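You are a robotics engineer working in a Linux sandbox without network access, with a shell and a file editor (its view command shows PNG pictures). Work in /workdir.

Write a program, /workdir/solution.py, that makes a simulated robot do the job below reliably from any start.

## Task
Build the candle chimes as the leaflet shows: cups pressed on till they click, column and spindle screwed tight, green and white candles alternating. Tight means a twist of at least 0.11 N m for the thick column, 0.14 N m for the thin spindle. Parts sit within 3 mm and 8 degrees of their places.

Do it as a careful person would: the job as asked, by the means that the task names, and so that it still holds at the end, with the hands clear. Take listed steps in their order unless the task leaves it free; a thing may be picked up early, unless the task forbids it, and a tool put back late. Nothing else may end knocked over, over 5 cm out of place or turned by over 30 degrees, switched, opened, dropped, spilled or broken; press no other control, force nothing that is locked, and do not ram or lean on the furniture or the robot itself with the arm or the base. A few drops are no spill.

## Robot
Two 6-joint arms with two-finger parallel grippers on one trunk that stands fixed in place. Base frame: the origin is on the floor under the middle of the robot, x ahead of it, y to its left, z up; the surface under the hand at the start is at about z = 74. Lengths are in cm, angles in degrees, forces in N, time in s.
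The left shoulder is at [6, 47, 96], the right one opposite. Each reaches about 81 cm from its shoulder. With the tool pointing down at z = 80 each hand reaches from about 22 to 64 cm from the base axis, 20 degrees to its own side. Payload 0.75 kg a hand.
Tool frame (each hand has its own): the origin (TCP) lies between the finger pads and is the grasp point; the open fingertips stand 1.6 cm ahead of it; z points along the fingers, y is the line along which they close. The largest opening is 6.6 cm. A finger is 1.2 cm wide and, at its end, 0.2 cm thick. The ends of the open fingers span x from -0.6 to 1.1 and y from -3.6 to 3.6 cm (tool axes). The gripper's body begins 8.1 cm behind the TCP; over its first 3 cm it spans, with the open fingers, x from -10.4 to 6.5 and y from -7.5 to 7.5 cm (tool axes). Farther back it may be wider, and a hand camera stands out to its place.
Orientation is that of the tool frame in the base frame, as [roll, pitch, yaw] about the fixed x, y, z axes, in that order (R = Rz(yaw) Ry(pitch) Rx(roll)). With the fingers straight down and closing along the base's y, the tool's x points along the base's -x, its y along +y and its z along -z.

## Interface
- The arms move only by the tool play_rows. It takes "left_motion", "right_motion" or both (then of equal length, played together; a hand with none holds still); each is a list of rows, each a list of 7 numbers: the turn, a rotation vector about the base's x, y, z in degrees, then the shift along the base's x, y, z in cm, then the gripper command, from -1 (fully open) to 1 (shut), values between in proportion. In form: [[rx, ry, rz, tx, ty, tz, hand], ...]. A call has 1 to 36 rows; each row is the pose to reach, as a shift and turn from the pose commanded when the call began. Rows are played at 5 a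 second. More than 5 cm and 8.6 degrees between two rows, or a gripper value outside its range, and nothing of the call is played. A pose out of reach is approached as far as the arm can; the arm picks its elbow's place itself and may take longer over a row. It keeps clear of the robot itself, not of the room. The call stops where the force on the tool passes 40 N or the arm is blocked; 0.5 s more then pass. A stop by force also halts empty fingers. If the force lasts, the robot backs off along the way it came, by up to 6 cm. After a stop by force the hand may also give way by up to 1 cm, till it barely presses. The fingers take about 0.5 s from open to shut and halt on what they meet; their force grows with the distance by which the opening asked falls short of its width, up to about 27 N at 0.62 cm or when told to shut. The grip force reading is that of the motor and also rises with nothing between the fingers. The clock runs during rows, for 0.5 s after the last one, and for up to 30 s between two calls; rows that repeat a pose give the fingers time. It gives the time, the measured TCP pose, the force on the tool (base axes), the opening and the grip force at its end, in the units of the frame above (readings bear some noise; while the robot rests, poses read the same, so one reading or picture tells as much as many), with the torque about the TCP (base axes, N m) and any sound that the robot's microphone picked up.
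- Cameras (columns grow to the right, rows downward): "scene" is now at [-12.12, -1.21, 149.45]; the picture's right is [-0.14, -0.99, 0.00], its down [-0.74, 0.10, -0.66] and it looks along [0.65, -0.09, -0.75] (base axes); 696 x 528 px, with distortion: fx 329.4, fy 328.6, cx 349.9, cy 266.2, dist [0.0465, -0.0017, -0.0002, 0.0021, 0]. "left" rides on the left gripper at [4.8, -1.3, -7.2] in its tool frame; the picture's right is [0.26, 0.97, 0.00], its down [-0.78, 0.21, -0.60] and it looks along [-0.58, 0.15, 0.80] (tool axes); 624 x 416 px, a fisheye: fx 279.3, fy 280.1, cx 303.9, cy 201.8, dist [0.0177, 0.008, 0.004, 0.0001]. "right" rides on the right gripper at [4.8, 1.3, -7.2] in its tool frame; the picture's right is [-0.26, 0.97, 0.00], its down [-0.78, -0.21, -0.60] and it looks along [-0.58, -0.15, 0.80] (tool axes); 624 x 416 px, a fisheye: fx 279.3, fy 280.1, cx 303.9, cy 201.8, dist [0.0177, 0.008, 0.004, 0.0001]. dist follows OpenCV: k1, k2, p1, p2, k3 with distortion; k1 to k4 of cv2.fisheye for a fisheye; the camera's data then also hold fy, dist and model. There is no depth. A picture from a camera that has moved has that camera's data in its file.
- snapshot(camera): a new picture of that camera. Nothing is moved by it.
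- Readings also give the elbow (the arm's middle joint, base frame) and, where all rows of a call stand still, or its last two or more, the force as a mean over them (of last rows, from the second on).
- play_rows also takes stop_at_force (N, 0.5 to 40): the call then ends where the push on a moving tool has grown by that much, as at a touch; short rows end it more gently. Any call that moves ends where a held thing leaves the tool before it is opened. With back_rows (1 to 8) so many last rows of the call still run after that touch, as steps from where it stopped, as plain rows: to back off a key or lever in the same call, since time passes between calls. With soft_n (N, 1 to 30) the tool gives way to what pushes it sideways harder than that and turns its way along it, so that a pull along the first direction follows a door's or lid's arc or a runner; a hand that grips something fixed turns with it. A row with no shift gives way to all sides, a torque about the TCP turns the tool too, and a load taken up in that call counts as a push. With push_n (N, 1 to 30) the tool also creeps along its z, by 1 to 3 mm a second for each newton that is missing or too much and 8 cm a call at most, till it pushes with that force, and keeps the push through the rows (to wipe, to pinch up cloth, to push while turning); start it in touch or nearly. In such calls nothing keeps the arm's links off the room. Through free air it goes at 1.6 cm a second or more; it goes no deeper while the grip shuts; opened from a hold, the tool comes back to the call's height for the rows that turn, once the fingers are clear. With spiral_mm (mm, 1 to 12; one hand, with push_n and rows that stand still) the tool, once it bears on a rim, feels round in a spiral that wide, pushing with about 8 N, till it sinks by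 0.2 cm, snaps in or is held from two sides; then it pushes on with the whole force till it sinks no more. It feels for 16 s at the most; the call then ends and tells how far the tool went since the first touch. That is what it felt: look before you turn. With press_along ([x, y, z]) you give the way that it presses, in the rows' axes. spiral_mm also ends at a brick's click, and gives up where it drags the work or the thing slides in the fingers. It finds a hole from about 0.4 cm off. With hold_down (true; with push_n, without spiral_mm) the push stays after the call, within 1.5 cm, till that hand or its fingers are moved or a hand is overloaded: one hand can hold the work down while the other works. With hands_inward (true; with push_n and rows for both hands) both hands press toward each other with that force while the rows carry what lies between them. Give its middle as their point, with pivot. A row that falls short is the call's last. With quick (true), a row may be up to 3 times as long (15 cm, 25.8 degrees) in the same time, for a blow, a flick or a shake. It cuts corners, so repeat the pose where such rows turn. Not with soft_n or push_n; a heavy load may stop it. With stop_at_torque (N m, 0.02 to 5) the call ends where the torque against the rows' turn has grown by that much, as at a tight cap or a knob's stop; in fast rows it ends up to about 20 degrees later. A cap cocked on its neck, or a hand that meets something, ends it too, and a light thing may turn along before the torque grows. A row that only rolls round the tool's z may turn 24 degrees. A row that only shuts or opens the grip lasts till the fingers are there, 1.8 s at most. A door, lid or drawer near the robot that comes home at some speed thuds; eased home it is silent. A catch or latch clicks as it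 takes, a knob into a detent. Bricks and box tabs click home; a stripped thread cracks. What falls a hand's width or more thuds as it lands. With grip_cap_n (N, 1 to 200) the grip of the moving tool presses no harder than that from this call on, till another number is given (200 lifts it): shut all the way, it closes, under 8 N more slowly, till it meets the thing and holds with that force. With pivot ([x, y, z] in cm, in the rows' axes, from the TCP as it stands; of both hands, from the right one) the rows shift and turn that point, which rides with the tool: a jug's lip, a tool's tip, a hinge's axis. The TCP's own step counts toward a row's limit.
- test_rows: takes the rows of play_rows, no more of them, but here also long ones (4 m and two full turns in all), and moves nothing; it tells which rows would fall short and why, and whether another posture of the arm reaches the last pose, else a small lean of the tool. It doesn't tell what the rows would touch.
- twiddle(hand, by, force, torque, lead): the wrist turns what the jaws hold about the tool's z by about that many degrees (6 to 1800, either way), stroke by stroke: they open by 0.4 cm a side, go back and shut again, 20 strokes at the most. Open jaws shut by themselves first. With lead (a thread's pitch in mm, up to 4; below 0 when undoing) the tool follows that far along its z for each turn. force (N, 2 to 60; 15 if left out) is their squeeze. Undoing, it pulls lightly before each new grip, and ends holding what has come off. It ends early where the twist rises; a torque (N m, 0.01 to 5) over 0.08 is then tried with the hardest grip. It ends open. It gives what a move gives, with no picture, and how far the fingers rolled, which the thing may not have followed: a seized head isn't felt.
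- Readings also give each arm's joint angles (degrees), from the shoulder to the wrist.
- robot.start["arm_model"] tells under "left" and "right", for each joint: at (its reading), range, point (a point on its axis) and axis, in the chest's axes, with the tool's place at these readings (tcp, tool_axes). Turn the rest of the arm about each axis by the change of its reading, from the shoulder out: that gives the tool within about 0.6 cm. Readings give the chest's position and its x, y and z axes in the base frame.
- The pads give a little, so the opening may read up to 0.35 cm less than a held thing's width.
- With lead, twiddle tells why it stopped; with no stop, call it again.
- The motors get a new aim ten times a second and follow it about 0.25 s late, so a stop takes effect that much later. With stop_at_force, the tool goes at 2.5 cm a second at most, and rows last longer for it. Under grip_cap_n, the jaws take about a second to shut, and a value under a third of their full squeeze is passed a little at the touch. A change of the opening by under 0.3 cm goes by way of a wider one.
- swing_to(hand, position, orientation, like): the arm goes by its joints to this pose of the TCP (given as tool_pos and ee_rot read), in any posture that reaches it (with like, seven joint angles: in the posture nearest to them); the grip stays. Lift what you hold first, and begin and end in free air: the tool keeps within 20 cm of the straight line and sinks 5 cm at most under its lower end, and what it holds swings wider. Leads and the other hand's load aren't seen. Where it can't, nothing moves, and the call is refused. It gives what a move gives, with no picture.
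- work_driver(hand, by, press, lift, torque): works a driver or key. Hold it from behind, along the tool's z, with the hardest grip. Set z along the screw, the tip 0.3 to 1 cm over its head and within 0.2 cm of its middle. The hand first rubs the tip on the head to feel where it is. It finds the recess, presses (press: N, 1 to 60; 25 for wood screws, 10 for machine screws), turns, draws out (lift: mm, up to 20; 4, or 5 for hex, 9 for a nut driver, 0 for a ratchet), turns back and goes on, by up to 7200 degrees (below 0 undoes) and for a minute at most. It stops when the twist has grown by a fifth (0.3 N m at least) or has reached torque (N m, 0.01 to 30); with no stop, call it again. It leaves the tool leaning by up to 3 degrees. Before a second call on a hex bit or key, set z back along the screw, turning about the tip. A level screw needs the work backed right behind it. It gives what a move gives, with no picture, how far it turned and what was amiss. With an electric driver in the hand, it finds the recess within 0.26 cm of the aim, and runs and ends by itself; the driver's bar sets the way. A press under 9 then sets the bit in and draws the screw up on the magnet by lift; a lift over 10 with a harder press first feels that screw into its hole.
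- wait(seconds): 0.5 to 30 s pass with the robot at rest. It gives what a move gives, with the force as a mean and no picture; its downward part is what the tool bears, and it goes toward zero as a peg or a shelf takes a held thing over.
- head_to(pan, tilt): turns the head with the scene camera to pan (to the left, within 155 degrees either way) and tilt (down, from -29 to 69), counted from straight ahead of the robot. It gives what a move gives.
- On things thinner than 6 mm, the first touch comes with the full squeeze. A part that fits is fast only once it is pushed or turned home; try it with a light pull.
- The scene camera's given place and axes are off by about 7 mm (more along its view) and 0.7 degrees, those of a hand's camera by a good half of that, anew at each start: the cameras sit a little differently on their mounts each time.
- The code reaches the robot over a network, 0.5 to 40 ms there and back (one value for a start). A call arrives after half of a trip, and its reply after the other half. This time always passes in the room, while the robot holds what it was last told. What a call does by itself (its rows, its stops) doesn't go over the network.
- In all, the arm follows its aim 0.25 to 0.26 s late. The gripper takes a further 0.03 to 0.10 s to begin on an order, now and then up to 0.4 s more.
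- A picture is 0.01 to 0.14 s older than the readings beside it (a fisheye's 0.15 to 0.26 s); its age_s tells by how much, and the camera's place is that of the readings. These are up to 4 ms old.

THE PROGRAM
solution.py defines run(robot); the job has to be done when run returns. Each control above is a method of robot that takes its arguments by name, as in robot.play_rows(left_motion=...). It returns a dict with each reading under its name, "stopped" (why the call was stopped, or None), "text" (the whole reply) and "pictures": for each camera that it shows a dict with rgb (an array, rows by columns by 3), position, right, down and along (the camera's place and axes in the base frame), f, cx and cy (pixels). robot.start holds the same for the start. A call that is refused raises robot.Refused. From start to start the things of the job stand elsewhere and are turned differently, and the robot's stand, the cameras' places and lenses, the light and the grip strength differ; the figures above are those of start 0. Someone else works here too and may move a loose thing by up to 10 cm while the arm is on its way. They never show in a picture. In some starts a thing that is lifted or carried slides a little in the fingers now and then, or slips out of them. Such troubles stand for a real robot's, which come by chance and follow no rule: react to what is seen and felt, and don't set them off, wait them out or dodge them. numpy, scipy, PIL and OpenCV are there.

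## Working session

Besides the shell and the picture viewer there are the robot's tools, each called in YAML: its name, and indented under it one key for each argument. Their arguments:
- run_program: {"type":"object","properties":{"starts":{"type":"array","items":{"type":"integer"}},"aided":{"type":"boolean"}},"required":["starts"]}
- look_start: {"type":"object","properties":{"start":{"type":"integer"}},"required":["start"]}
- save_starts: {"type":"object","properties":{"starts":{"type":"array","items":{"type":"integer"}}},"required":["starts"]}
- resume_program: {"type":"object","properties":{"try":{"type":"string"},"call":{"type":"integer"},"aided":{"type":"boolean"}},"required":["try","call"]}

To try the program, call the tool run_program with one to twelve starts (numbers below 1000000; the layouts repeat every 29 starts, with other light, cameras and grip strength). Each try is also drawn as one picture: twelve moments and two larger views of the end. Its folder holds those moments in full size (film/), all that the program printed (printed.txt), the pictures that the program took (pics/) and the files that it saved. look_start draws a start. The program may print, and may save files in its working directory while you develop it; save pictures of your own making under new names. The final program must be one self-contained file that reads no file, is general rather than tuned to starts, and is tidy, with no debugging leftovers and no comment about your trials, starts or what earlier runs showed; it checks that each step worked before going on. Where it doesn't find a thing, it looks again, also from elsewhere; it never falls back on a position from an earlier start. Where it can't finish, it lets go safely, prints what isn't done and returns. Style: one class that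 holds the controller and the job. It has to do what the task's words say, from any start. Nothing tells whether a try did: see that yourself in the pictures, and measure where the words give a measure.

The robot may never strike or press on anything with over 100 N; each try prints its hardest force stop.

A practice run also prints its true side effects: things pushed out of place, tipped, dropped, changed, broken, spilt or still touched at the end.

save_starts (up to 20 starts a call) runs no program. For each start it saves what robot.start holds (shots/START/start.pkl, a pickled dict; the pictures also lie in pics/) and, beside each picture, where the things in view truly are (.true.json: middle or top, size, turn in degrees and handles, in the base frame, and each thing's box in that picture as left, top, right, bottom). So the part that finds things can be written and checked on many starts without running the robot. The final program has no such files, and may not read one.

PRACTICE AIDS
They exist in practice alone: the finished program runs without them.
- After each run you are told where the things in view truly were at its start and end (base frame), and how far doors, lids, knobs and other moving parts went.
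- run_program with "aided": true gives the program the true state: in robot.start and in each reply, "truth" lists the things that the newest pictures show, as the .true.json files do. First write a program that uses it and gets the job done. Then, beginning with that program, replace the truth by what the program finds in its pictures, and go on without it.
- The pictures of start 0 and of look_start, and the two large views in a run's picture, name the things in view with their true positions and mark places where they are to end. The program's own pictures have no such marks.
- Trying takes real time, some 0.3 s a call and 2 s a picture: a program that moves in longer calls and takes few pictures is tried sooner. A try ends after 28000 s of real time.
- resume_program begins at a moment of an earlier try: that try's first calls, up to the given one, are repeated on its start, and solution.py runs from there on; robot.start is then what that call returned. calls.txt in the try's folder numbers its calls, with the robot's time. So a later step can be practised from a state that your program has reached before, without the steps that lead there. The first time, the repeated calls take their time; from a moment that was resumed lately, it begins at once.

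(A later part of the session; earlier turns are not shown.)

View /workdir/m.png

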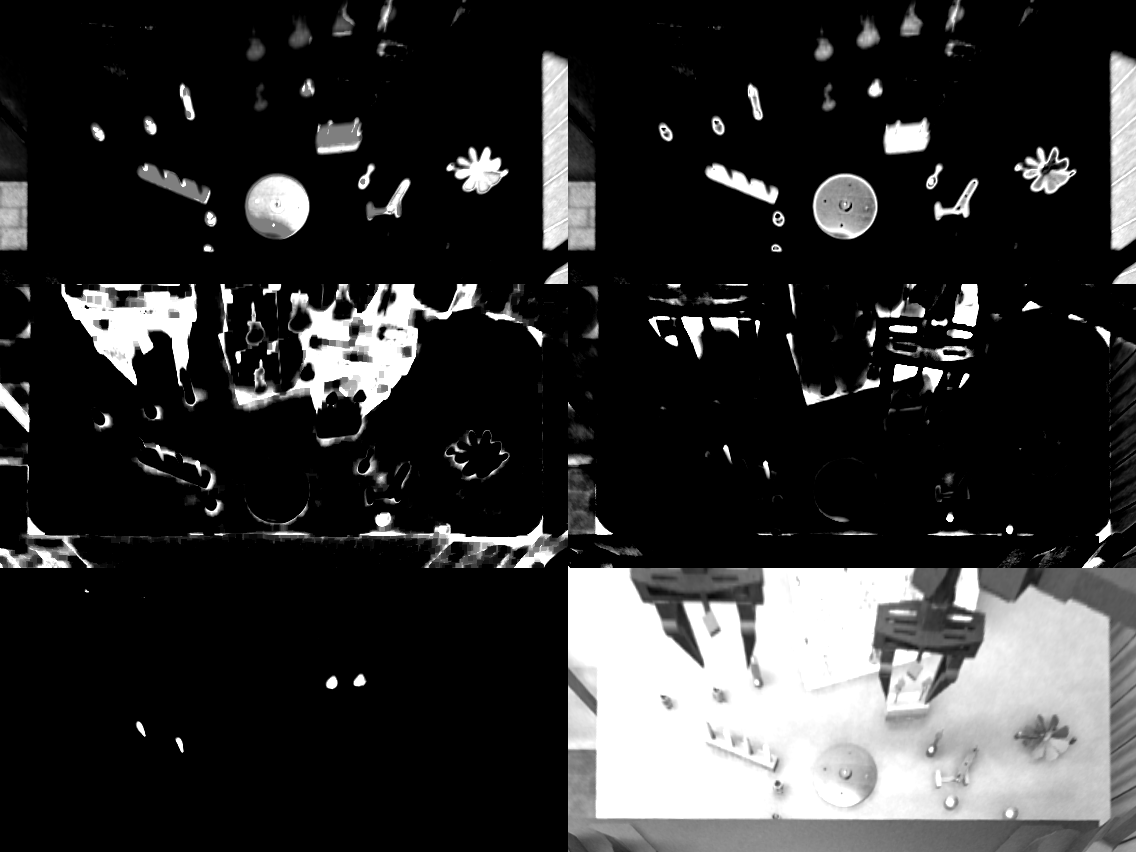

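```bash
cd /workdir; ls; ls src dev; wc -l src/*.py dev/*.py; cat src/a_head.py
```

```text
dev
m.png
pics
runs
shots
solution.py
src
start0
dev:
D.pkl
W.pkl
__pycache__
ba.py
build.sh
cam.py
exp.py
harness.py
lay.py
lib.py
main.py
mont.py
off.py
par.json
sc.py
sh.py
shapes.py
t1.py
t10.py
t11.py
t12.py
t2.py
t3.py
t4.py
t5.py
t6.py
t7.py
t8.py
t9.py
track.py

src:
a_head.py
b_filter.py
c_motion.py
   485 src/a_head.py
   175 src/b_filter.py
   101 src/c_motion.py
    48 dev/ba.py
    23 dev/cam.py
    74 dev/exp.py
    62 dev/harness.py
    17 dev/lay.py
    76 dev/lib.py
   761 dev/main.py
    18 dev/mont.py
    11 dev/off.py
    11 dev/sc.py
    10 dev/sh.py
    49 dev/shapes.py
    41 dev/t1.py
    31 dev/t10.py
    15 dev/t11.py
    25 dev/t12.py
    36 dev/t2.py
    16 dev/t3.py
    34 dev/t4.py
    18 dev/t5.py
    12 dev/t6.py
    39 dev/t7.py
    20 dev/t8.py
    10 dev/t9.py
    84 dev/track.py
  2302 total
"""Builds the candle chimes with two arms.

Every part has a shape model that is fitted to the edges in the pictures. One Kalman filter holds
the poses of the parts together with the errors of the arms and cameras, so each look also
calibrates the robot. Lengths are in cm and angles in degrees; a pose is a 4 x 4 matrix.
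"""
import itertools
from types import SimpleNamespace

import cv2
import numpy as np

TABLE = 74.0
EX, EY, EZ = np.eye(3)

# The arms.
UPPER_ARM, FOREARM, HAND = np.array([5.95, 0.0, 30.0]), 30.0, 19.975
REACH = 59.4
JOINT_LOW = np.array([-120.0, -60.0, 6.0, -100.0, 10.0, -171.0])
JOINT_HIGH = np.array([120.0, 68.0, 165.0, 100.0, 122.0, 171.0])
FULL_OPENING = 6.6
# Sections of a finger in tool axes: z, least and greatest x, least and greatest y from its pad.
FINGER = np.array([[-8.1, -1.7, 2.0, 0.7, 2.5], [-6.2, -1.7, 1.95, 0.7, 2.53],
                   [-5.4, -1.65, 2.77, 0.62, 2.51], [-4.75, -1.6, 2.68, 0.57, 2.51],
                   [-4.0, -1.55, 1.95, 0.51, 2.44], [-0.85, -0.92, 1.32, 0.22, 1.08],
                   [1.48, -0.16, 0.83, 0.0, 0.12]])

# The chimes.
PEG_RADIUS, PIN_RADIUS, EYELET_RADIUS = 5.22, 4.5, 6.83


def unit(v):
    return v / np.maximum(np.linalg.norm(v, axis=-1, keepdims=True), 1e-9)


def pose(shift=(0, 0, 0), turn=(0, 0, 0)):
    """The pose with this origin and this rotation vector."""
    matrix = np.eye(4)
    matrix[:3, :3] = cv2.Rodrigues(np.radians(np.asarray(turn, float)))[0]
    matrix[:3, 3] = shift
    return matrix


def spin(axis, angle):
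    return pose(turn=axis * angle)


def turn_of(matrix):
    return np.degrees(cv2.Rodrigues(matrix[:3, :3].copy())[0].ravel())


def inverse(matrix):
    result = np.eye(4)
    result[:3, :3] = matrix[:3, :3].T
    result[:3, 3] = -matrix[:3, 3] @ matrix[:3, :3]
    return result


def carry(matrix, points):
    return points @ matrix[:3, :3].T + matrix[:3, 3]


def nudged(matrix, twist):
    """Turns a pose about its own origin by twist[:3] and shifts it by twist[3:]."""
    result = pose(turn=twist[:3]) @ matrix
    result[:3, 3] = matrix[:3, 3] + twist[3:]
    return result


def twist_between(start, end):
    return np.r_[turn_of(end @ inverse(start)), end[:3, 3] - start[:3, 3]]


def raised(matrix, height):
    return pose(EZ * height) @ matrix


def heading(vector):
    return np.degrees(np.arctan2(vector[1], vector[0]))


def lean(matrix):
    return np.degrees(np.arccos(np.clip(matrix[2, 2], -1, 1)))


def link_poses(side, joints):
    """Poses of the six joints and of the tool from the shoulder; side is 1 for the right arm."""
    axes = (EZ * side, EY, EY, EZ * side, EY, EZ * side)
    links = (EZ * 0, EZ * 0, UPPER_ARM, EZ * 20, EZ * (FOREARM - 20), EZ * 10.5)
    poses = [np.eye(4)]
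    for axis, link, angle in zip(axes, links, joints):
        poses.append(poses[-1] @ pose(link, axis * angle))
    return poses[1:] + [poses[-1] @ pose(EZ * (HAND - 10.5))]


def solve_joints(side, tool):
    """Joint angles, elbow up, for a tool pose from the shoulder; stretched if it is too far."""
    wrist = tool[:3, 3] - HAND * tool[:3, 2]
    span, upper = np.linalg.norm(wrist), np.linalg.norm(UPPER_ARM)
    slope = heading((wrist[2], np.hypot(*wrist[:2])))
    cosines = [(upper ** 2 + span ** 2 - FOREARM ** 2) / (2 * upper * span),
               (FOREARM ** 2 + span ** 2 - upper ** 2) / (2 * FOREARM * span)]
    above, below = np.degrees(np.arccos(np.clip(cosines, -1, 1)))
    above += heading(UPPER_ARM[::-2])
    rest = spin(EY, -slope - below) @ spin(EZ, -heading(wrist)) @ tool
    return np.array([side * heading(wrist), slope - above, above + below,
                     side * heading(rest[:2, 2]), lean(rest),
                     side * heading((-rest[2, 0], rest[2, 1]))])


def weight_torques(joints):
    """Roughly what the arm's own weight puts on each joint, in N m."""
    _, shoulder, elbow, roll, wrist, _ = np.radians(joints)
    slope = shoulder + elbow
    hand = 0.7 * (np.sin(slope) * np.cos(wrist) + np.cos(slope) * np.cos(roll) * np.sin(wrist))
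    forearm = hand + 3.53 * np.sin(slope)
    return np.array([0, forearm + 6.18 * np.sin(shoulder + 0.196), forearm, 0, hand, 0])


def loft(rings, step=0.22):
    """A solid through rings of corners: points along its edges, and its convex slices."""
    rings = np.array(rings, float)
    nexts, corners = np.roll(rings, -1, 1), rings.shape[1]
    faces = unit(np.cross(nexts[1:] - rings[:-1], rings[1:] - nexts[:-1]))
    start, end, face_a, face_b = (np.concatenate(pair).reshape(-1, 3) for pair in (
        (rings[1:-1], rings[:-1]), (nexts[1:-1], rings[1:]),
        (faces[:-1], faces), (faces[1:], np.roll(faces, 1, 1))))
    count = np.maximum(1, np.round(np.linalg.norm(end - start, axis=1) / step)).astype(int)
    edge = np.repeat(np.arange(len(start)), count)
    along = ((end - start) / count[:, None])[edge]
    place = np.arange(len(edge)) - (np.cumsum(count) - count)[edge] + 0.5
    middles = rings.mean(1)
    axis = unit(np.cross(rings - middles[:, None], nexts - middles[:, None]).sum((0, 1)))
    sides, slices = np.arange(16) * corners // 16, []
    rising = np.flatnonzero(np.diff(middles @ axis) > 0.01)
    for k in rising:
        normals = faces[k, sides]
        depth = (normals * (rings[k, sides] - middles[k])).sum(1) * (0.975 if corners > 4 else 1)
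        slices.append(np.r_[np.c_[normals, normals @ middles[k] + depth - 0.03],
                            [[*axis, axis @ middles[k + 1] - 0.005],
                             [*-axis, -axis @ middles[k] - 0.005]]])
    return dict(points=start[edge] + along * place[:, None], along=along, face_a=face_a[edge],
                face_b=face_b[edge], slices=np.float32(slices).reshape(-1, 18, 4),
                corners=np.concatenate([rings[rising + k][:, sides] for k in (0, 1)], 1))


def lathe(profile, place=np.eye(4), corners=32, step=0.22):
    """A turned solid from (radius, height) pairs."""
    angle = np.arange(corners) * 2 * np.pi / corners
    return loft([carry(place, np.c_[r * np.cos(angle), r * np.sin(angle), np.full(corners, z)])
                 for r, z in profile], step)


def rod(radius, low, high, place, step=0.22):
    return lathe([(0, low), (radius, low), (radius, high), (0, high)], place, 16, step)


def prism(sections, place=np.eye(4), step=0.22):
    """A solid through rectangles (z, least x, greatest x, least y, greatest y)."""
    rings = np.array([[[a, c, z], [b, c, z], [b, d, z], [a, d, z]] for z, a, b, c, d in sections])
    caps = np.repeat(rings.mean(1, keepdims=True), 4, 1)
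    return loft(carry(place, np.r_[caps[:1], rings, caps[-1:]]), step)


def box(length, width, height, place=np.eye(4), step=0.4):
    return prism([(z, -length / 2, length / 2, -width / 2, width / 2) for z in (0, height)],
                 place, step)


def shape(*solids):
    result = SimpleNamespace(**{key: np.concatenate([s[key] for s in solids]) for key in solids[0]})
    points = result.points
    result.crease = (result.face_a * result.face_b).sum(1) < 0.89
    result.middle = (points.max(0) + points.min(0)) / 2
    result.radius = np.linalg.norm(points - result.middle, axis=1).max()
    result.cloud = points[np.unique(np.round(points / 0.6), axis=0, return_index=True)[1]]
    return result


SHAPES = {
    "foot": shape(
        lathe([(0, 0), (8, 0), (8, 0.52), (7.8, 0.75), (1.6, 0.78)], corners=96, step=0.9),
        lathe([(1.7, 0.78), (1.6, 0.78), (1.22, 1.38), (0.27, 1.38), (0.27, 2.2), (0, 2.2)]),
        *[lathe([(0.24, 0.78), (0.24, 1.54), (0, 1.54)], spin(EZ, a) @ pose(EX * PEG_RADIUS), 16)
          for a in range(45, 360, 90)]),
    "cup": shape(lathe([(0, 0), (0.92, 0), (0.92, 0.72), (1.45, 1.18), (1.45, 1.28), (1.07, 1.28),
                        (1.08, 2.8), (0.79, 2.8), (0.62, 2.6)])),
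    "column": shape(lathe([(0, 0), (1.13, 0), (1.13, 1.06), (0.66, 1.69), (1.05, 2.5),
                           (1.05, 4.53), (0.61, 5.67), (1.1, 5.88), (1.1, 6.2), (0.29, 6.2),
                           (0.29, 7.45), (0.12, 7.6), (0, 7.6)])),
    "bar": shape(
        box(10.8, 1.79, 0.58, step=0.22), lathe([(0.6, 0.58), (0.38, 0.58), (0.38, 0)], corners=16),
        *[lathe([(0.5, 0.58), (0.27, 0.58), (0.27, 1.8), (0, 1.8)], pose(EX * x), 16)
          for x in (-PIN_RADIUS, PIN_RADIUS)]),
    "spindle": shape(lathe([(0, 0), (1.09, 0), (1.09, 1.98), (0.38, 2.6), (0.38, 6.1), (0.8, 6.1),
                            (0.8, 6.4), (0.25, 6.4), (0.25, 8.38), (0, 8.6)])),
    "bell": shape(lathe([(0, 0), (1.71, 0), (1.46, 1.48), (0.87, 1.96), (0.3, 2.25), (0.3, 2.44),
                         (0.2, 2.7), (0, 2.7)])),
    "candle": shape(lathe([(0, 0), (0.59, 0), (0.59, 5.6), (0.21, 6.2), (0, 6.2)])),
    "wheel": shape(
        lathe([(0, 0), (0.88, 0), (0.88, 3.4), (0.27, 3.4), (0.27, 3)]),
        rod(0.19, -6.2, 6.2, pose(EZ * 0.23, EY * 90), 0.4),
        *[lathe([(0, 0.03), (0.68, 0.03), (0.68, 0.89), (0.38, 0.89), (0.2, 0.7)], pose(EX * x), 16)
          for x in (-EYELET_RADIUS, EYELET_RADIUS)],
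        *[prism([(z, -0.04, 0.04, -y, y) for z, y in ((0.7, 0.25), (5.13, 1.4), (5.85, 0.59))],
                pose(EZ * 0.77, EZ * (22.5 + a)) @ spin(EX, 22.2) @ spin(EY, 90), 0.4)
          for a in range(0, 360, 45)]),
    "striker": shape(
        lathe([(0, 0), (0.18, 0), (0.18, 6.15), (0.59, 6.15), (0.59, 6.38), (0.18, 6.38),
               (0.18, 7.6)], corners=16),
        *[rod(0.61, -0.26, 0.26, pose((x, 0, z), EX * 90))
          for x, z in ((-0.62, 7.54), (0.62, 7.54), (0, 8.43))]),
    "rack": shape(box(18.2, 3.2, 1.87)),
    "block": shape(box(10.0, 4.0, 3.45)),
    "rest": shape(box(6.0, 1.0, 0.4), *[box(1.0, 4.0, 1.2, pose(EX * x)) for x in (-3.5, 3.5)]),
    "finger": shape(prism(FINGER, step=0.15)),
    "thumb": shape(prism(FINGER[:, [0, 1, 2, 4, 3]] * [1, 1, 1, -1, -1], step=0.15)),
}


def project(view, points):
    """Pixels of points given in the base frame."""
    x, y, z = carry(inverse(view.pose), points).T
    k = view.dist
    if view.fisheye:
        across = np.maximum(np.hypot(x, y), 1e-9)
        angle = np.arctan2(across, z)
        scale = angle * np.polyval([k[3], k[2], k[1], k[0], 1], angle ** 2) / across
        x, y = x * scale, y * scale
    else:
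        x, y = x / z, y / z
        square = x * x + y * y
        scale = np.polyval([k[4], k[1], k[0], 1], square) + 2 * (k[2] * y + k[3] * x)
        x, y = x * scale + k[3] * square, y * scale + k[2] * square
    return np.stack([x, y], -1) * view.focal + view.centre


def on_level(view, pixels, height):
    """Where the lines of sight through these pixels meet a level plane."""
    undistort = cv2.fisheye.undistortPoints if view.fisheye else cv2.undistortPoints
    flat = ((np.asarray(pixels, float) - view.centre) / view.focal).reshape(-1, 1, 2)
    flat = undistort(np.ascontiguousarray(flat), np.eye(3), view.dist).reshape(-1, 2)
    rays = np.c_[flat, np.ones(len(flat))] @ view.pose[:3, :3].T
    length = (height - view.pose[2, 3]) / np.minimum(rays[:, 2], -1e-3)
    return view.pose[:3, 3] + rays * length[:, None]


def in_frame(view, points):
    pixels = project(view, points)
    inside = ((pixels > 3) & (pixels < np.array(view.rgb.shape[1::-1]) - 4)).all(1)
    if view.fisheye:
        inside &= np.linalg.norm(pixels - view.centre, axis=1) < 1.1 * view.focal[0]
    return inside & ((points - view.pose[:3, 3]) @ view.pose[:3, 2] > 0)


def hidden(view, points, solids):
    """Which points lie behind one of the (shape, pose) pairs."""
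    result = np.zeros(len(points), bool)
    for solid, place in solids:
        back = inverse(place)
        local, eye = np.float32(carry(back, points)), np.float32(carry(back, view.pose[:3, 3]))
        sight = eye - local
        nearest = np.clip(((solid.middle - local) * sight).sum(1) / (sight ** 2).sum(1), 0, 1)
        miss = np.linalg.norm(local + nearest[:, None] * sight - solid.middle, axis=1)
        near = np.flatnonzero(~result & (miss < solid.radius))
        if len(near):
            normals, depths = solid.slices[..., :3], solid.slices[..., 3]
            here = (local[near] @ normals.reshape(-1, 3).T).reshape(len(near), -1, 18) - depths
            there = normals @ eye - depths
            crossing = here / (here - there + np.float32(1e-9))
            enter = np.where(here > 0, np.where(there > 0, 9, crossing), 0).max(2)
            leave = np.where((there > 0) & (here <= 0), crossing, 1).min(2)
            result[near] = (enter < leave).any(1)
    return result


def outline(view, solid, place, others=()):
    """The edges of a shape that show in a view, or None if too few do."""
    sight = carry(inverse(place), view.pose[:3, 3]) - solid.points
    front_a, front_b = (solid.face_a * sight).sum(1) > 0, (solid.face_b * sight).sum(1) > 0
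    index = np.flatnonzero((front_a != front_b) | (solid.crease & front_a))
    index = index[~hidden(view, carry(place, solid.points[index]), [(solid, place)])]
    total = len(index)
    index = index[in_frame(view, carry(place, solid.points[index]))]
    index = index[~hidden(view, carry(place, solid.points[index]), others)]
    if len(index) < 8:
        return None
    points, rim = solid.points[index], (front_a != front_b)[index]
    pixels = project(view, carry(place, points))
    tangent = (project(view, carry(place, points + 0.1 * solid.along[index])) - pixels) * 10
    outward = project(view, carry(place, points + 0.02 * (solid.face_a + solid.face_b)[index]))
    normals = unit(tangent)[:, ::-1] * [1, -1]
    normals *= np.where(((outward - pixels) * normals).sum(1) < 0, -1, 1)[:, None]
    weights = np.minimum(np.linalg.norm(tangent, axis=1), 8) * np.where(rim, 0.2, 0.1)
    return SimpleNamespace(points=points, pixels=pixels, normals=normals, weights=weights,
                           rim=rim, share=len(index) / total)


def sample(image, pixels):
    return cv2.remap(image, np.float32(pixels), None, cv2.INTER_LINEAR)


def slopes(view, pixels, normals, blur):
    """How fast the colour changes across and along an edge, for rows of pixels."""
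    if blur not in view.slopes:
        mix = np.float32([[0.3, 0.59, 0.11], [0.4, 0.4, -0.8], [0.8, -0.8, 0]])
        smooth = cv2.GaussianBlur(cv2.transform(np.float32(view.rgb), mix), (0, 0), 0.6 * blur)
        view.slopes[blur] = [cv2.Sobel(smooth, -1, x, 1 - x, scale=blur ** 0.7 / 8) for x in (1, 0)]
    by_x, by_y = (sample(image, pixels) for image in view.slopes[blur])
    x, y = np.float32(normals.T[:, :, None, None])
    return (np.sqrt(np.einsum("ijk,ijk->ij", slope, slope))
            for slope in (by_x * x + by_y * y, by_x * y - by_y * x))


def pixel_motion(view, points, place):
    """The pixels of a shape's points, and how they move with each of the six parts of a twist."""
    world = carry(place, points)
    pixels = project(view, world)
    by_shift = np.stack([project(view, world + 1e-3 * e) - pixels for e in np.eye(3)], 2) * 1e3
    by_turn = np.radians(np.cross((world - place[:3, 3])[:, None], by_shift))
    return pixels, np.concatenate([by_turn, by_shift], 2)


def likely_twists(view, edges, place, spread, count):
    """Tries a grid over the twists that the covariance allows; gives the best and its pitch."""
    pick = np.searchsorted(np.cumsum(edges.weights), np.linspace(0, edges.weights.sum(), 102)[1:-1])
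    pixels, motion = pixel_motion(view, edges.points[pick], place)
    normals = edges.normals[pick]
    root = np.linalg.cholesky(spread + 1e-9 * np.eye(6))
    _, sizes, ways = np.linalg.svd(np.einsum("ni,nij->nj", normals, motion) @ root / 10, False)
    if sizes[0] < 0.9:
        return [np.zeros(6)], 1.5
    pitch = 1.5
    while np.prod(2 * np.floor(3 * sizes / pitch) + 1) > 5000:
        pitch *= 1.1
    grid = np.meshgrid(*[np.arange(-n, n + 1) * pitch / max(size, 1e-6)
                         for n, size in zip(np.floor(3 * sizes / pitch), sizes)])
    grid = np.stack(grid, -1).reshape(-1, 6)
    grid = grid[(grid ** 2).sum(1) < 12]
    twists = grid @ ways @ root.T
    moved = pixels[:, None] + (motion @ twists.T).transpose(0, 2, 1)
    across, along = slopes(view, moved, normals, 2 if pitch < 2.5 else 4)
    score = ((across ** 2 - along ** 2) / (across ** 2 + along ** 2 + 40)).mean(0)
    score -= 0.004 * (grid ** 2).sum(1)
    best = []
    while len(best) < count and score.max() > (best[0][0] - 0.08 if best else -1):
        k = score.argmax()
        best.append((score[k], twists[k]))
        score[np.linalg.norm((grid - grid[k]) * sizes, axis=1) < 2.1 * pitch] = -9
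    return [twist for _, twist in best], pitch


def nearest_edges(view, pixels, normals, width, room):
    """For each point of an outline, how far the nearest edge in the picture is, and how clear."""
    steps = np.arange(-int(2.5 * width) - 2, int(2.5 * width) + 3)
    across, along = slopes(view, pixels[:, None] + normals[:, None] * steps[:, None], normals, 1)
    before, peak, after = across[:, :-2], across[:, 1:-1], across[:, 2:]
    bend = np.minimum(before - 2 * peak + after, -1e-6)
    offset = steps[1:-1] + np.clip(0.5 * (before - after) / bend, -0.5, 0.5)
    strength = np.maximum(peak - along[:, 1:-1], 0)
    clear = strength ** 2 / (strength ** 2 + 25) * (peak >= before) * (peak > after)
    clear *= (offset > room[0][:, None]) & (offset < room[1][:, None])
    best = np.argmax(clear * (1 + 0.15 * np.log1p(strength)) * np.exp(-(offset / width) ** 2 / 2), 1)
    rows = np.arange(len(pixels))
    return offset[rows, best], clear[rows, best]


def refine(view, solid, place, spread, others, twist, widths):
    """Pulls a shape onto the picture's edges, from a first twist and with narrowing reach."""
    for step, width in enumerate(widths):
        if step % 3 == 0:
            edges = outline(view, solid, nudged(place, twist), others)
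            if edges is None:
                return None
            normals, tangents = np.float32(edges.normals), np.float32(edges.normals[:, ::-1] * [1, -1])
            apart, aside = (way @ np.float32(edges.pixels.T) for way in (normals, tangents))
            apart, aside = apart - np.diag(apart)[:, None], aside - np.diag(aside)[:, None]
            beside = (abs(aside) < 3) & (abs(normals @ normals.T) > 0.85)
            inner = np.where(beside & (apart < -0.7), apart, -99).max(1)
            outer = np.where(beside & (apart > 0.7), apart, 99).min(1)
            weights = edges.weights * np.where(np.minimum(-inner, outer) < 2.8, 0.4 * (outer > 20), 1)
        pixels, motion = pixel_motion(view, edges.points, nudged(place, twist))
        slack = 2 * max(0, width - 1.5)
        offset, clear = nearest_edges(view, pixels, edges.normals, width,
                                      (inner / 2 - slack, outer / 2 + slack))
        rows = np.einsum("ni,nij->nj", edges.normals, motion)
        wanted = offset + rows @ twist
        for _ in range(3):
            trust = weights * clear / (1 + ((wanted - rows @ twist) / (0.6 * width)) ** 2)
            trust *= 2.0 / width ** 2
            information, pull = rows.T @ (rows * trust[:, None]), rows.T @ (trust * wanted)
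            twist = np.linalg.solve(np.eye(6) + spread @ information, spread @ pull)
    matched = weights @ (clear * (abs(wanted - rows @ twist) < 1.2))
    return SimpleNamespace(twist=twist, pose=nudged(place, twist), information=information,
                           pull=pull, score=matched / (weights.sum() + 1), edges=edges,
                           surprise=twist @ np.linalg.solve(spread + 1e-9 * np.eye(6), twist))


def fit_shape(view, solid, place, spread, others=(), tries=3):
    """The best fit of a shape near a pose whose error has this covariance; None if out of sight."""
    edges = outline(view, solid, place, others)
    if edges is None:
        return None
    twists, pitch = likely_twists(view, edges, place, spread, tries)
    widths = np.geomspace(1.5 * pitch, 1.2, 6 if pitch < 2.5 else 9)
    fits = [refine(view, solid, place, spread, others, twist, widths) for twist in twists]
    return max(filter(None, fits), key=lambda fit: fit.score - 0.003 * fit.surprise, default=None)


MAP_ORIGIN, MAP_SCALE, MAP_SIZE = np.array([14.0, -78.0]), 4, (284, 568)


def ramp(values, low, high):
    return np.float32(np.clip((values - low) / (high - low), 0, 1))


def table_maps(view):
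    """The picture laid flat on the table, as maps of how strongly each material shows."""
    cells = np.stack(np.meshgrid(*map(np.arange, MAP_SIZE)), -1).reshape(-1, 2)
    points = np.c_[cells / MAP_SCALE + MAP_ORIGIN, np.full(len(cells), TABLE)]
    seen = in_frame(view, points).reshape(MAP_SIZE[::-1])
    smooth = cv2.GaussianBlur(np.float32(view.rgb) + 2, (0, 0), 1.0 if view.fisheye else 0.3)
    flat = sample(smooth, project(view, points).reshape(*seen.shape, 2)) + 0.01
    middle = flat[seen & (abs(points - [42, -5, TABLE]) < [18, 48, 1]).all(1).reshape(seen.shape)]
    middle = middle[middle[:, 2] > 0.65 * np.percentile(middle[:, 2], 90)]
    red, green, blue = np.moveaxis(flat / np.median(middle, 0), 2, 0)
    around = cv2.medianBlur(np.uint8(np.clip(green, 0, 2) * 120), 35) / 120 + 0.01
    warm, leaf = ramp(blue / red, 0.88, 0.55), ramp(green / red, 1.1, 1.3)
    pale = ramp(np.minimum(red - 0.5, blue), 0.3, 0.45)
    uneven = cv2.morphologyEx(ramp(abs(green / around - 1), 0.06, 0.2), cv2.MORPH_CLOSE, np.ones((5, 5)))
    return dict(seen=np.float32(seen), light=green, green=leaf, striker=np.maximum(warm, leaf),
                brass=warm * (1 - 0.5 * pale), wood=warm * ramp(blue / red, 0.1, 0.4),
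                white=ramp(red / around, 1.08, 1.3) * (1 - warm), steel=uneven * (1 - 2 * np.maximum(warm, leaf)))


def silhouette(view, solid, place, corner=(0, 0), size=MAP_SIZE):
    """The part of the table that a shape hides, in a window of the maps."""
    eye, corners = view.pose[:3, 3], carry(place, solid.corners)
    stretch = (eye[2] - TABLE) / np.maximum(eye[2] - corners[..., 2:], 0.2)
    cells = (eye[:2] + (corners - eye)[..., :2] * stretch - MAP_ORIGIN) * MAP_SCALE - corner
    mask = np.zeros((size[1] * 3, size[0] * 3), np.float32)
    for piece in np.int32(cells * 3 + 1.5):
        cv2.fillConvexPoly(mask, cv2.convexHull(piece), 1)
    return cv2.resize(mask, size, interpolation=cv2.INTER_AREA)


def resting(solid, spot, yaw=0, roll=0):
    """The pose of a shape that lies on the table with its middle over a spot."""
    turn = spin(EZ, yaw) @ spin(EX, roll)
    lowest = carry(turn, solid.corners)[..., 2].min()
    return pose([*(spot[:2] - carry(turn, solid.middle)[:2]), TABLE - lowest]) @ turn


def overlap(view, solid, place, material, seen, reach):
    """Slides a silhouette over a map by up to reach cells; gives its best match and that pose."""
    half = int(1.5 * solid.radius * MAP_SCALE) + 8
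    middle = on_level(view, project(view, carry(place, solid.middle[None])), TABLE)[0, :2]
    cell = np.clip(np.round((middle - MAP_ORIGIN) * MAP_SCALE), 0, np.subtract(MAP_SIZE, 1))
    inside = silhouette(view, solid, place, cell - half, (2 * half + 1,) * 2)
    around = cv2.dilate(np.float32(inside > 0.2), cv2.getStructuringElement(cv2.MORPH_ELLIPSE, (13, 13)))
    material, seen = (cv2.getRectSubPix(image, (2 * (half + reach) + 1,) * 2, cell.tolist())
                      for image in (material, seen))
    shared, shown, found = (cv2.matchTemplate(image, mask, cv2.TM_CCORR) for image, mask in (
        (material * seen, inside), (seen, inside ** 2), (material ** 2 * seen, around)))
    whole = (inside ** 2).sum() + 1
    match = 2 * shared / (shown + found + 0.25 * (whole - shown)) * (shown > 0.35 * whole)
    _, best, _, at = cv2.minMaxLoc(match)
    shrink = 1 - (carry(place, solid.middle)[2] - TABLE) / (view.pose[2, 3] - TABLE)
    return best, pose([*np.subtract(at, reach) / MAP_SCALE * shrink, 0]) @ place


def sightings(view, solid, material, seen, attitudes):
    """For each patch of a material, the pose of a shape that explains it best."""
    spread = max(0.6, 0.4 * solid.radius) * MAP_SCALE
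    density = cv2.GaussianBlur(material * seen, (0, 0), spread)
    peaks = (density > 0.1) & (density == cv2.dilate(density, np.ones((7, 7))))
    result = []
    for cell in cv2.connectedComponentsWithStats(np.uint8(peaks))[3][1:]:
        spot = cell / MAP_SCALE + MAP_ORIGIN
        if not view.fisheye or np.linalg.norm(spot - view.pose[:2, 3]) < 1.8 * (view.pose[2, 3] - TABLE):
            match, place = max((overlap(view, solid, resting(solid, spot, *attitude), material, seen,
                                        int(2 * spread)) for attitude in attitudes), key=lambda pair: pair[0])
            if match > 0.4:
                result.append(place)
    return result
```

```bash
cd /workdir; cat src/b_filter.py src/c_motion.py; cat dev/build.sh solution.py
```

```text
class ChimesBuilder:
    """The robot's picture of the table, the control of its arms, and the steps of the leaflet."""

    def __init__(self, robot):
        self.robot = robot
        self.reading = robot.start
        self.errors = np.zeros(0)
        self.covariance = np.zeros((0, 0))
        self.things = []
        self.head_slots = self.new_slots([0.6] * 3 + [0.7] * 3)
        self.arms = [self.new_arm("left", -1), self.new_arm("right", 1)]
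        self.fixtures = np.array([(x, y, 83.5) for x in range(19, 5, -2) for y in range(-70, 71, 2)])

    # ---- The filter: errors of arms and cameras, poses of things ----

    def new_slots(self, deviations):
        first = len(self.errors)
        slots = np.arange(first, first + len(deviations))
        self.errors = np.pad(self.errors, (0, len(slots)))
        self.covariance = np.pad(self.covariance, (0, len(slots)))
        self.covariance[slots, slots] = np.square(deviations)
        return slots

    def forget(self, slots, deviations):
        self.covariance[slots, :] = self.covariance[:, slots] = 0
        self.covariance[slots, slots] = np.square(deviations)

    def new_arm(self, name, side):
        shoulder = np.add(self.reading["chest position"], self.reading["arm_model"][name]["point"][1])
        arm = SimpleNamespace(name=name, side=side, shoulder=pose(shoulder), aim=None,
                              opening=FULL_OPENING, parked=False, trail=np.zeros((2, 6)))
        # Errors of the joints' zeros, their sag under load, the arm's stand, the camera's mount,
        # and a remainder at the tool that fades as the arm moves on.
        arm.deviations = np.r_[1.5, 0.7, 1.0, 3.0, 3.0, 3.0, 0, 0.04, 0.08, 0, 0.3, 0,
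                               [0.4] * 3, [0.5] * 3, [0.3] * 3, [0.35] * 3, [0.15] * 3, [0.06] * 3]
        arm.slots = self.new_slots(arm.deviations)
        arm.mount = pose((4.81, 1.27 * side, -7.22))
        picture = self.robot.start["pictures"][name]
        arm.mount[:3, :3] = (inverse(self.read_pose(arm)) @ self.given_pose(picture))[:3, :3]
        return arm

    def new_thing(self, kind, place, deviations, colour=None):
        thing = SimpleNamespace(number=len(self.errors), kind=kind, shape=SHAPES[kind], colour=colour,
                                parent=None, local=place, slots=self.new_slots(deviations))
        self.things.append(thing)
        return thing

    def attach(self, thing, parent, place, deviations):
        """From now on the thing rides on this arm or thing (None: the table) at this pose."""
        thing.parent, thing.local = parent, inverse(self.where(parent)) @ place
        self.forget(thing.slots, deviations)

    def loosen(self, thing, deviations):
        self.covariance[thing.slots, thing.slots] += np.square(deviations)

    def read_pose(self, arm):
        roll, pitch, yaw = self.reading[arm.name + "_ee_rot"]
        return pose(self.reading[arm.name + "_tool_pos"], EZ * yaw) @ spin(EY, pitch) @ spin(EX, roll)

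    def read_joints(self, arm):
        return solve_joints(arm.side, inverse(arm.shoulder) @ self.read_pose(arm))

    @staticmethod
    def given_pose(picture):
        axes = np.array([picture["right"], picture["down"], picture["along"]], float).T
        return pose(picture["position"], turn_of(axes))

    def tool_pose(self, arm, joints, errors=None):
        """Where the tool truly is when the motors read these angles."""
        zeros, sag, stand, _, rest = (self.errors[arm.slots] if errors is None else errors).reshape(5, 6)
        tool = link_poses(arm.side, joints + zeros + sag * weight_torques(joints))[-1]
        return nudged(nudged(arm.shoulder, stand) @ tool, rest)

    def joints_for(self, arm, tool):
        """What the motors read when the tool truly is at this pose."""
        zeros, sag, stand, _, rest = self.errors[arm.slots].reshape(5, 6)
        joints = solve_joints(arm.side, inverse(nudged(arm.shoulder, stand)) @ nudged(tool, -rest))
        return joints - zeros - sag * weight_torques(joints - zeros)

    def where(self, item):
        """The true pose of a thing or of an arm's tool."""
        if item is None:
            return np.eye(4)
        if hasattr(item, "side"):
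            return self.tool_pose(item, self.read_joints(item))
        return self.where(item.parent) @ item.local

    def camera_pose(self, view, errors):
        if view.arm is None:
            return nudged(view.given, errors)
        return self.tool_pose(view.arm, view.joints, errors) @ nudged(view.arm.mount, errors[18:24])

    def sensitivity(self, function, slots, point):
        """How the twist about a point that rides on function(errors) follows each slot."""
        result = np.zeros((6, len(self.errors)))
        now = function(self.errors[slots])
        for slot, step in zip(slots, 0.02 * np.eye(len(slots))):
            change = function(self.errors[slots] + step) @ inverse(now)
            result[:, slot] = np.r_[turn_of(change), carry(change, point) - point] / 0.02
        return result

    def dependence(self, item, point):
        """How the twist about a point that rides on a thing or tool follows each slot."""
        if item is None:
            return np.zeros((6, len(self.errors)))
        if hasattr(item, "side"):
            joints = self.read_joints(item)
            return self.sensitivity(lambda e: self.tool_pose(item, joints, e), item.slots, point)
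        base = self.where(item.parent)
        own = self.sensitivity(lambda e: base @ nudged(item.local, e), item.slots, point)
        return own + self.dependence(item.parent, point)

    def look(self, arm=None):
        """A new picture from an arm's camera, or from the head's."""
        name = arm.name if arm else "scene"
        return self.view_of(self.robot.snapshot(camera=name)["pictures"][name], arm)

    def view_of(self, picture, arm):
        view = SimpleNamespace(
            arm=arm, rgb=picture["rgb"], given=self.given_pose(picture), slopes={},
            focal=np.array([picture["f"], picture["fy"]]), fisheye=picture["model"] == "fisheye",
            centre=np.array([picture["cx"], picture["cy"]]), dist=np.array(picture["dist"], float),
            slots=arm.slots if arm else self.head_slots, joints=arm and self.read_joints(arm))
        view.pose = self.camera_pose(view, self.errors[view.slots])
        return view

    def fingers(self, arm, margin=0.0):
        result = []
        for kind, side in (("finger", 0.5), ("thumb", -0.5)):
            solid = SimpleNamespace(**vars(SHAPES[kind]))
            solid.slices = solid.slices + np.float32([0, 0, 0, margin])
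            solid.crease = np.zeros_like(solid.crease)
            result.append((solid, self.where(arm) @ pose(EY * side * self.reading[arm.name + "_opening"])))
        return result

    def screens(self, view, but=None):
        """Everything that may hide something in a view."""
        solids = [(thing.shape, self.where(thing)) for thing in self.things if thing is not but]
        return solids + (self.fingers(view.arm, 0.11) if view.arm else [])

    def measure(self, view, item, solid, place, others, least, tries=3):
        """Fits a shape that rides on a thing or tool, and learns from the fit if it is good."""
        point = place[:3, 3]
        link = self.dependence(item, point) - self.sensitivity(
            lambda e: self.camera_pose(view, e), view.slots, point)
        middle = carry(place, solid.middle)
        sight = middle - view.pose[:3, 3]
        noise, lever = np.diag([0.25 ** 2] * 3 + [0.01 ** 2 + 0.001 ** 2 * sight @ sight] * 3), np.eye(6)
        noise[3:, 3:] += np.outer(sight, sight) * (sight @ sight) * (0.001 / solid.radius) ** 2
        lever[3:, :3] = np.radians(np.cross(np.eye(3), point - middle).T)
        noise = lever @ noise @ lever.T
        spread = link @ self.covariance @ link.T + noise
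        fit = fit_shape(view, solid, place, spread, others, tries)
        if fit:
            fit.good = fit.score > least and fit.surprise < 30
        if fit and fit.good:
            gain = self.covariance @ link.T @ np.linalg.inv(np.eye(6) + fit.information @ spread)
            self.errors += gain @ fit.pull
            self.covariance -= gain @ fit.information @ link @ self.covariance
            self.covariance = (self.covariance + self.covariance.T) / 2
            for thing in self.things:
                thing.local = nudged(thing.local, self.errors[thing.slots])
                self.errors[thing.slots] = 0
            view.pose = self.camera_pose(view, self.errors[view.slots])
        return fit

    def track(self, view, thing, least=0.35):
        return self.measure(view, thing, thing.shape, self.where(thing), self.screens(view, thing), least)

    def track_fingers(self, view):
        for k in (0, 1):
            pair = self.fingers(view.arm)
            self.measure(view, view.arm, *pair[k], [pair[1 - k]], 0.4)

    # ---- Moving the arms ----

    @staticmethod
    def trail(arm, joints, way):
        """How far weight and friction keep the joints from their aim; way is -1, 0 or 1 for each."""
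        load = weight_torques(joints)
        sag = np.array([0, 0.13, 0, 0, 0.03, 0]) + np.array([0, 0.167, 0.09, 0, 0.3, 0]) * load
        drag = np.array([0.16, 0.51, 0.15, 0.2, 0.22, 0.16]) + np.array([0, 0.083, 0.09, 0, 0, 0]) * abs(load)
        share = (np.asarray(way) + 1) / 2
        return sag - drag * way + arm.trail[0] * (1 - share) + arm.trail[1] * share

    def fade(self, arm, before):
        """What was learnt about the tool's error at one posture counts for less at another."""
        keep = np.exp(-np.abs(self.read_joints(arm) - before).sum() / 60)
        slots = arm.slots[-6:]
        self.errors[slots] *= keep
        self.covariance[slots, :] *= keep
        self.covariance[:, slots] *= keep
        self.covariance[slots, slots] += (1.1 - keep ** 2) * arm.deviations[-6:] ** 2

    def play(self, arm, aims, **options):
        """Sends joint aims as rows; tells whether they were all played."""
        before, aims = self.read_joints(arm), list(aims)
        arm.parked = False
        while aims:
            origin = link_poses(arm.side, arm.aim)[-1]
            count = 1
            while count < min(36, len(aims)) and np.abs(aims[count] - arm.aim)[[0, 3, 5]].sum() < 165:
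                count += 1
            rows = [[*twist_between(origin, link_poses(arm.side, aim)[-1]).tolist(),
                     1 - 2 * arm.opening / FULL_OPENING] for aim in aims[:count]]
            self.reading = self.robot.play_rows(**{arm.name + "_motion": rows}, **options)
            arm.aim, aims = aims[count - 1], aims[count:]
            if self.reading["stopped"] or "out of reach" in self.reading["text"]:
                joints = self.read_joints(arm)
                arm.aim, arm.in_step = joints - self.trail(arm, joints, 0), False
                self.fade(arm, before)
                return False
        self.fade(arm, before)
        return True

    def swing(self, arm, joints):
        """Goes to an aim given outright, so that later rows count from a known pose."""
        aim = joints - self.trail(arm, joints, 0)
        tool = arm.shoulder @ link_poses(arm.side, aim)[-1]
        angles = [heading(tool[2, :0:-1][1:]), -np.degrees(np.arcsin(tool[2, 0])), heading(tool[:2, 0])]
        self.reading = self.robot.swing_to(hand=arm.name, position=tool[:3, 3].tolist(),
                                           orientation=[float(a) for a in angles],
                                           like=np.insert(aim, 2, 0).tolist())
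        arm.aim, arm.in_step = aim, True

    def follow(self, arm, path, free=True, rest=2, **options):
        """Leads the joints along a path with their friction made up for, then lets them rest."""
        path = np.array([self.read_joints(arm), *path])
        steps = np.diff(path, axis=0)
        ways = np.clip(steps * len(steps) / 0.08, -1, 1)
        aims = [joints - self.trail(arm, joints, way) for joints, way in zip(path, [ways[0], *ways])]
        if np.abs(steps[0]).max() > 3:
            del aims[0]
        done = self.play(arm, self.in_rows(arm, aims + aims[-1:] * rest), **options)
        if done and free and rest:
            miss = np.clip(self.read_joints(arm) - path[-1], -0.5, 0.5)
            for row, way in enumerate((-1, 1)):
                arm.trail[row] += 0.25 * miss * (way * steps[-3:].sum(0) > 0.6) * (ways[-1] == way)
        return done

    @staticmethod
    def in_rows(arm, aims):
        """Puts more aims between those that are too far apart for one row."""
        result = [arm.aim]
        for aim in aims:
            last = result[-1]
            step = twist_between(link_poses(arm.side, last)[-1], link_poses(arm.side, aim)[-1])
            limit = 8.3 if np.abs(aim - last)[:5].max() > 1e-6 else 23.5
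            turn = max(np.linalg.norm(step[:3]), *abs(aim - last))
            count = int(max(turn / limit, np.linalg.norm(step[3:]) / 4.8)) + 1
            result += [last + (aim - last) * (k + 1) / count for k in range(count)]
        return result[1:]

    def line(self, arm, goal, pace=1.0, **options):
        """Moves the tool straight to a true pose, by pace cm a row."""
        start = self.where(arm)
        twist = twist_between(start, goal)
        count = int(max(np.linalg.norm(twist[3:]) / pace, np.linalg.norm(twist[:3]) / 5)) + 1
        return self.follow(arm, [self.joints_for(arm, nudged(start, twist * (k + 1) / count))
                                 for k in range(count)], **options)

    def settle(self, arm, goal, within=0.06, tries=5, pace=1.0):
        """Repeats a move until the tool has come to rest close to the goal."""
        for _ in range(tries):
            miss = twist_between(self.where(arm), goal)
            if np.linalg.norm(miss * [0.05, 0.05, 0.05, 1, 1, 0.5]) < within:
                break
            self.line(arm, goal, pace, rest=1)

    def grip(self, arm, opening, rows=2, **options):
        arm.opening = opening
        joints = self.read_joints(arm)
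        self.play(arm, [joints - self.trail(arm, joints, 0)] * rows, **options)
        return self.reading[arm.name + "_opening"]
cd /workdir; cat src/*.py > dev/main.py
import sys; sys.path.insert(0,'/workdir/dev')
from exp import *
def run(robot):
    s=X(robot,'/workdir/runs/009_start18/ck_30.pkl')
    try:
        L,R=s.arms; foot=s.of('foot')[0]; cup=s.of('cup')[2]
        s.zz=88
        T=lambda:s.peg(1); yaw=s.radial(L,T()[:3,3]); print(T()[:3,3])
        s.put(L,cup,T,.8,foot,4,yaw=yaw,over=1)
        k=s.of('candle')[3]; hd=lambda t:heading(s.where(t)[:2,0])
        s.pick2(L,k,4.4,3,s.radial(L,s.where(k)[:3,3])-hd(k),20,x=.3)
        s.put(L,k,lambda:raised(s.where(cup),1.3),1.5,cup,2.6,yaw=yaw,over=0,release=False)
        T=raised(s.where(cup),1.3)
        for d in(.5,1,1.5): s.line(L,raised(s.over(L,k,T,yaw),-d),.3,free=False); s.say('push',L,k,T)
        s.grip(L,2.6); s.attach(k,cup,T,[1,1,0,.05,.05,.3]); s.line(L,raised(s.where(L),4),1); s.all(L,25); print(s.robot.n,s.cmp(k),s.off(k,T))
    finally: s.finish()
```

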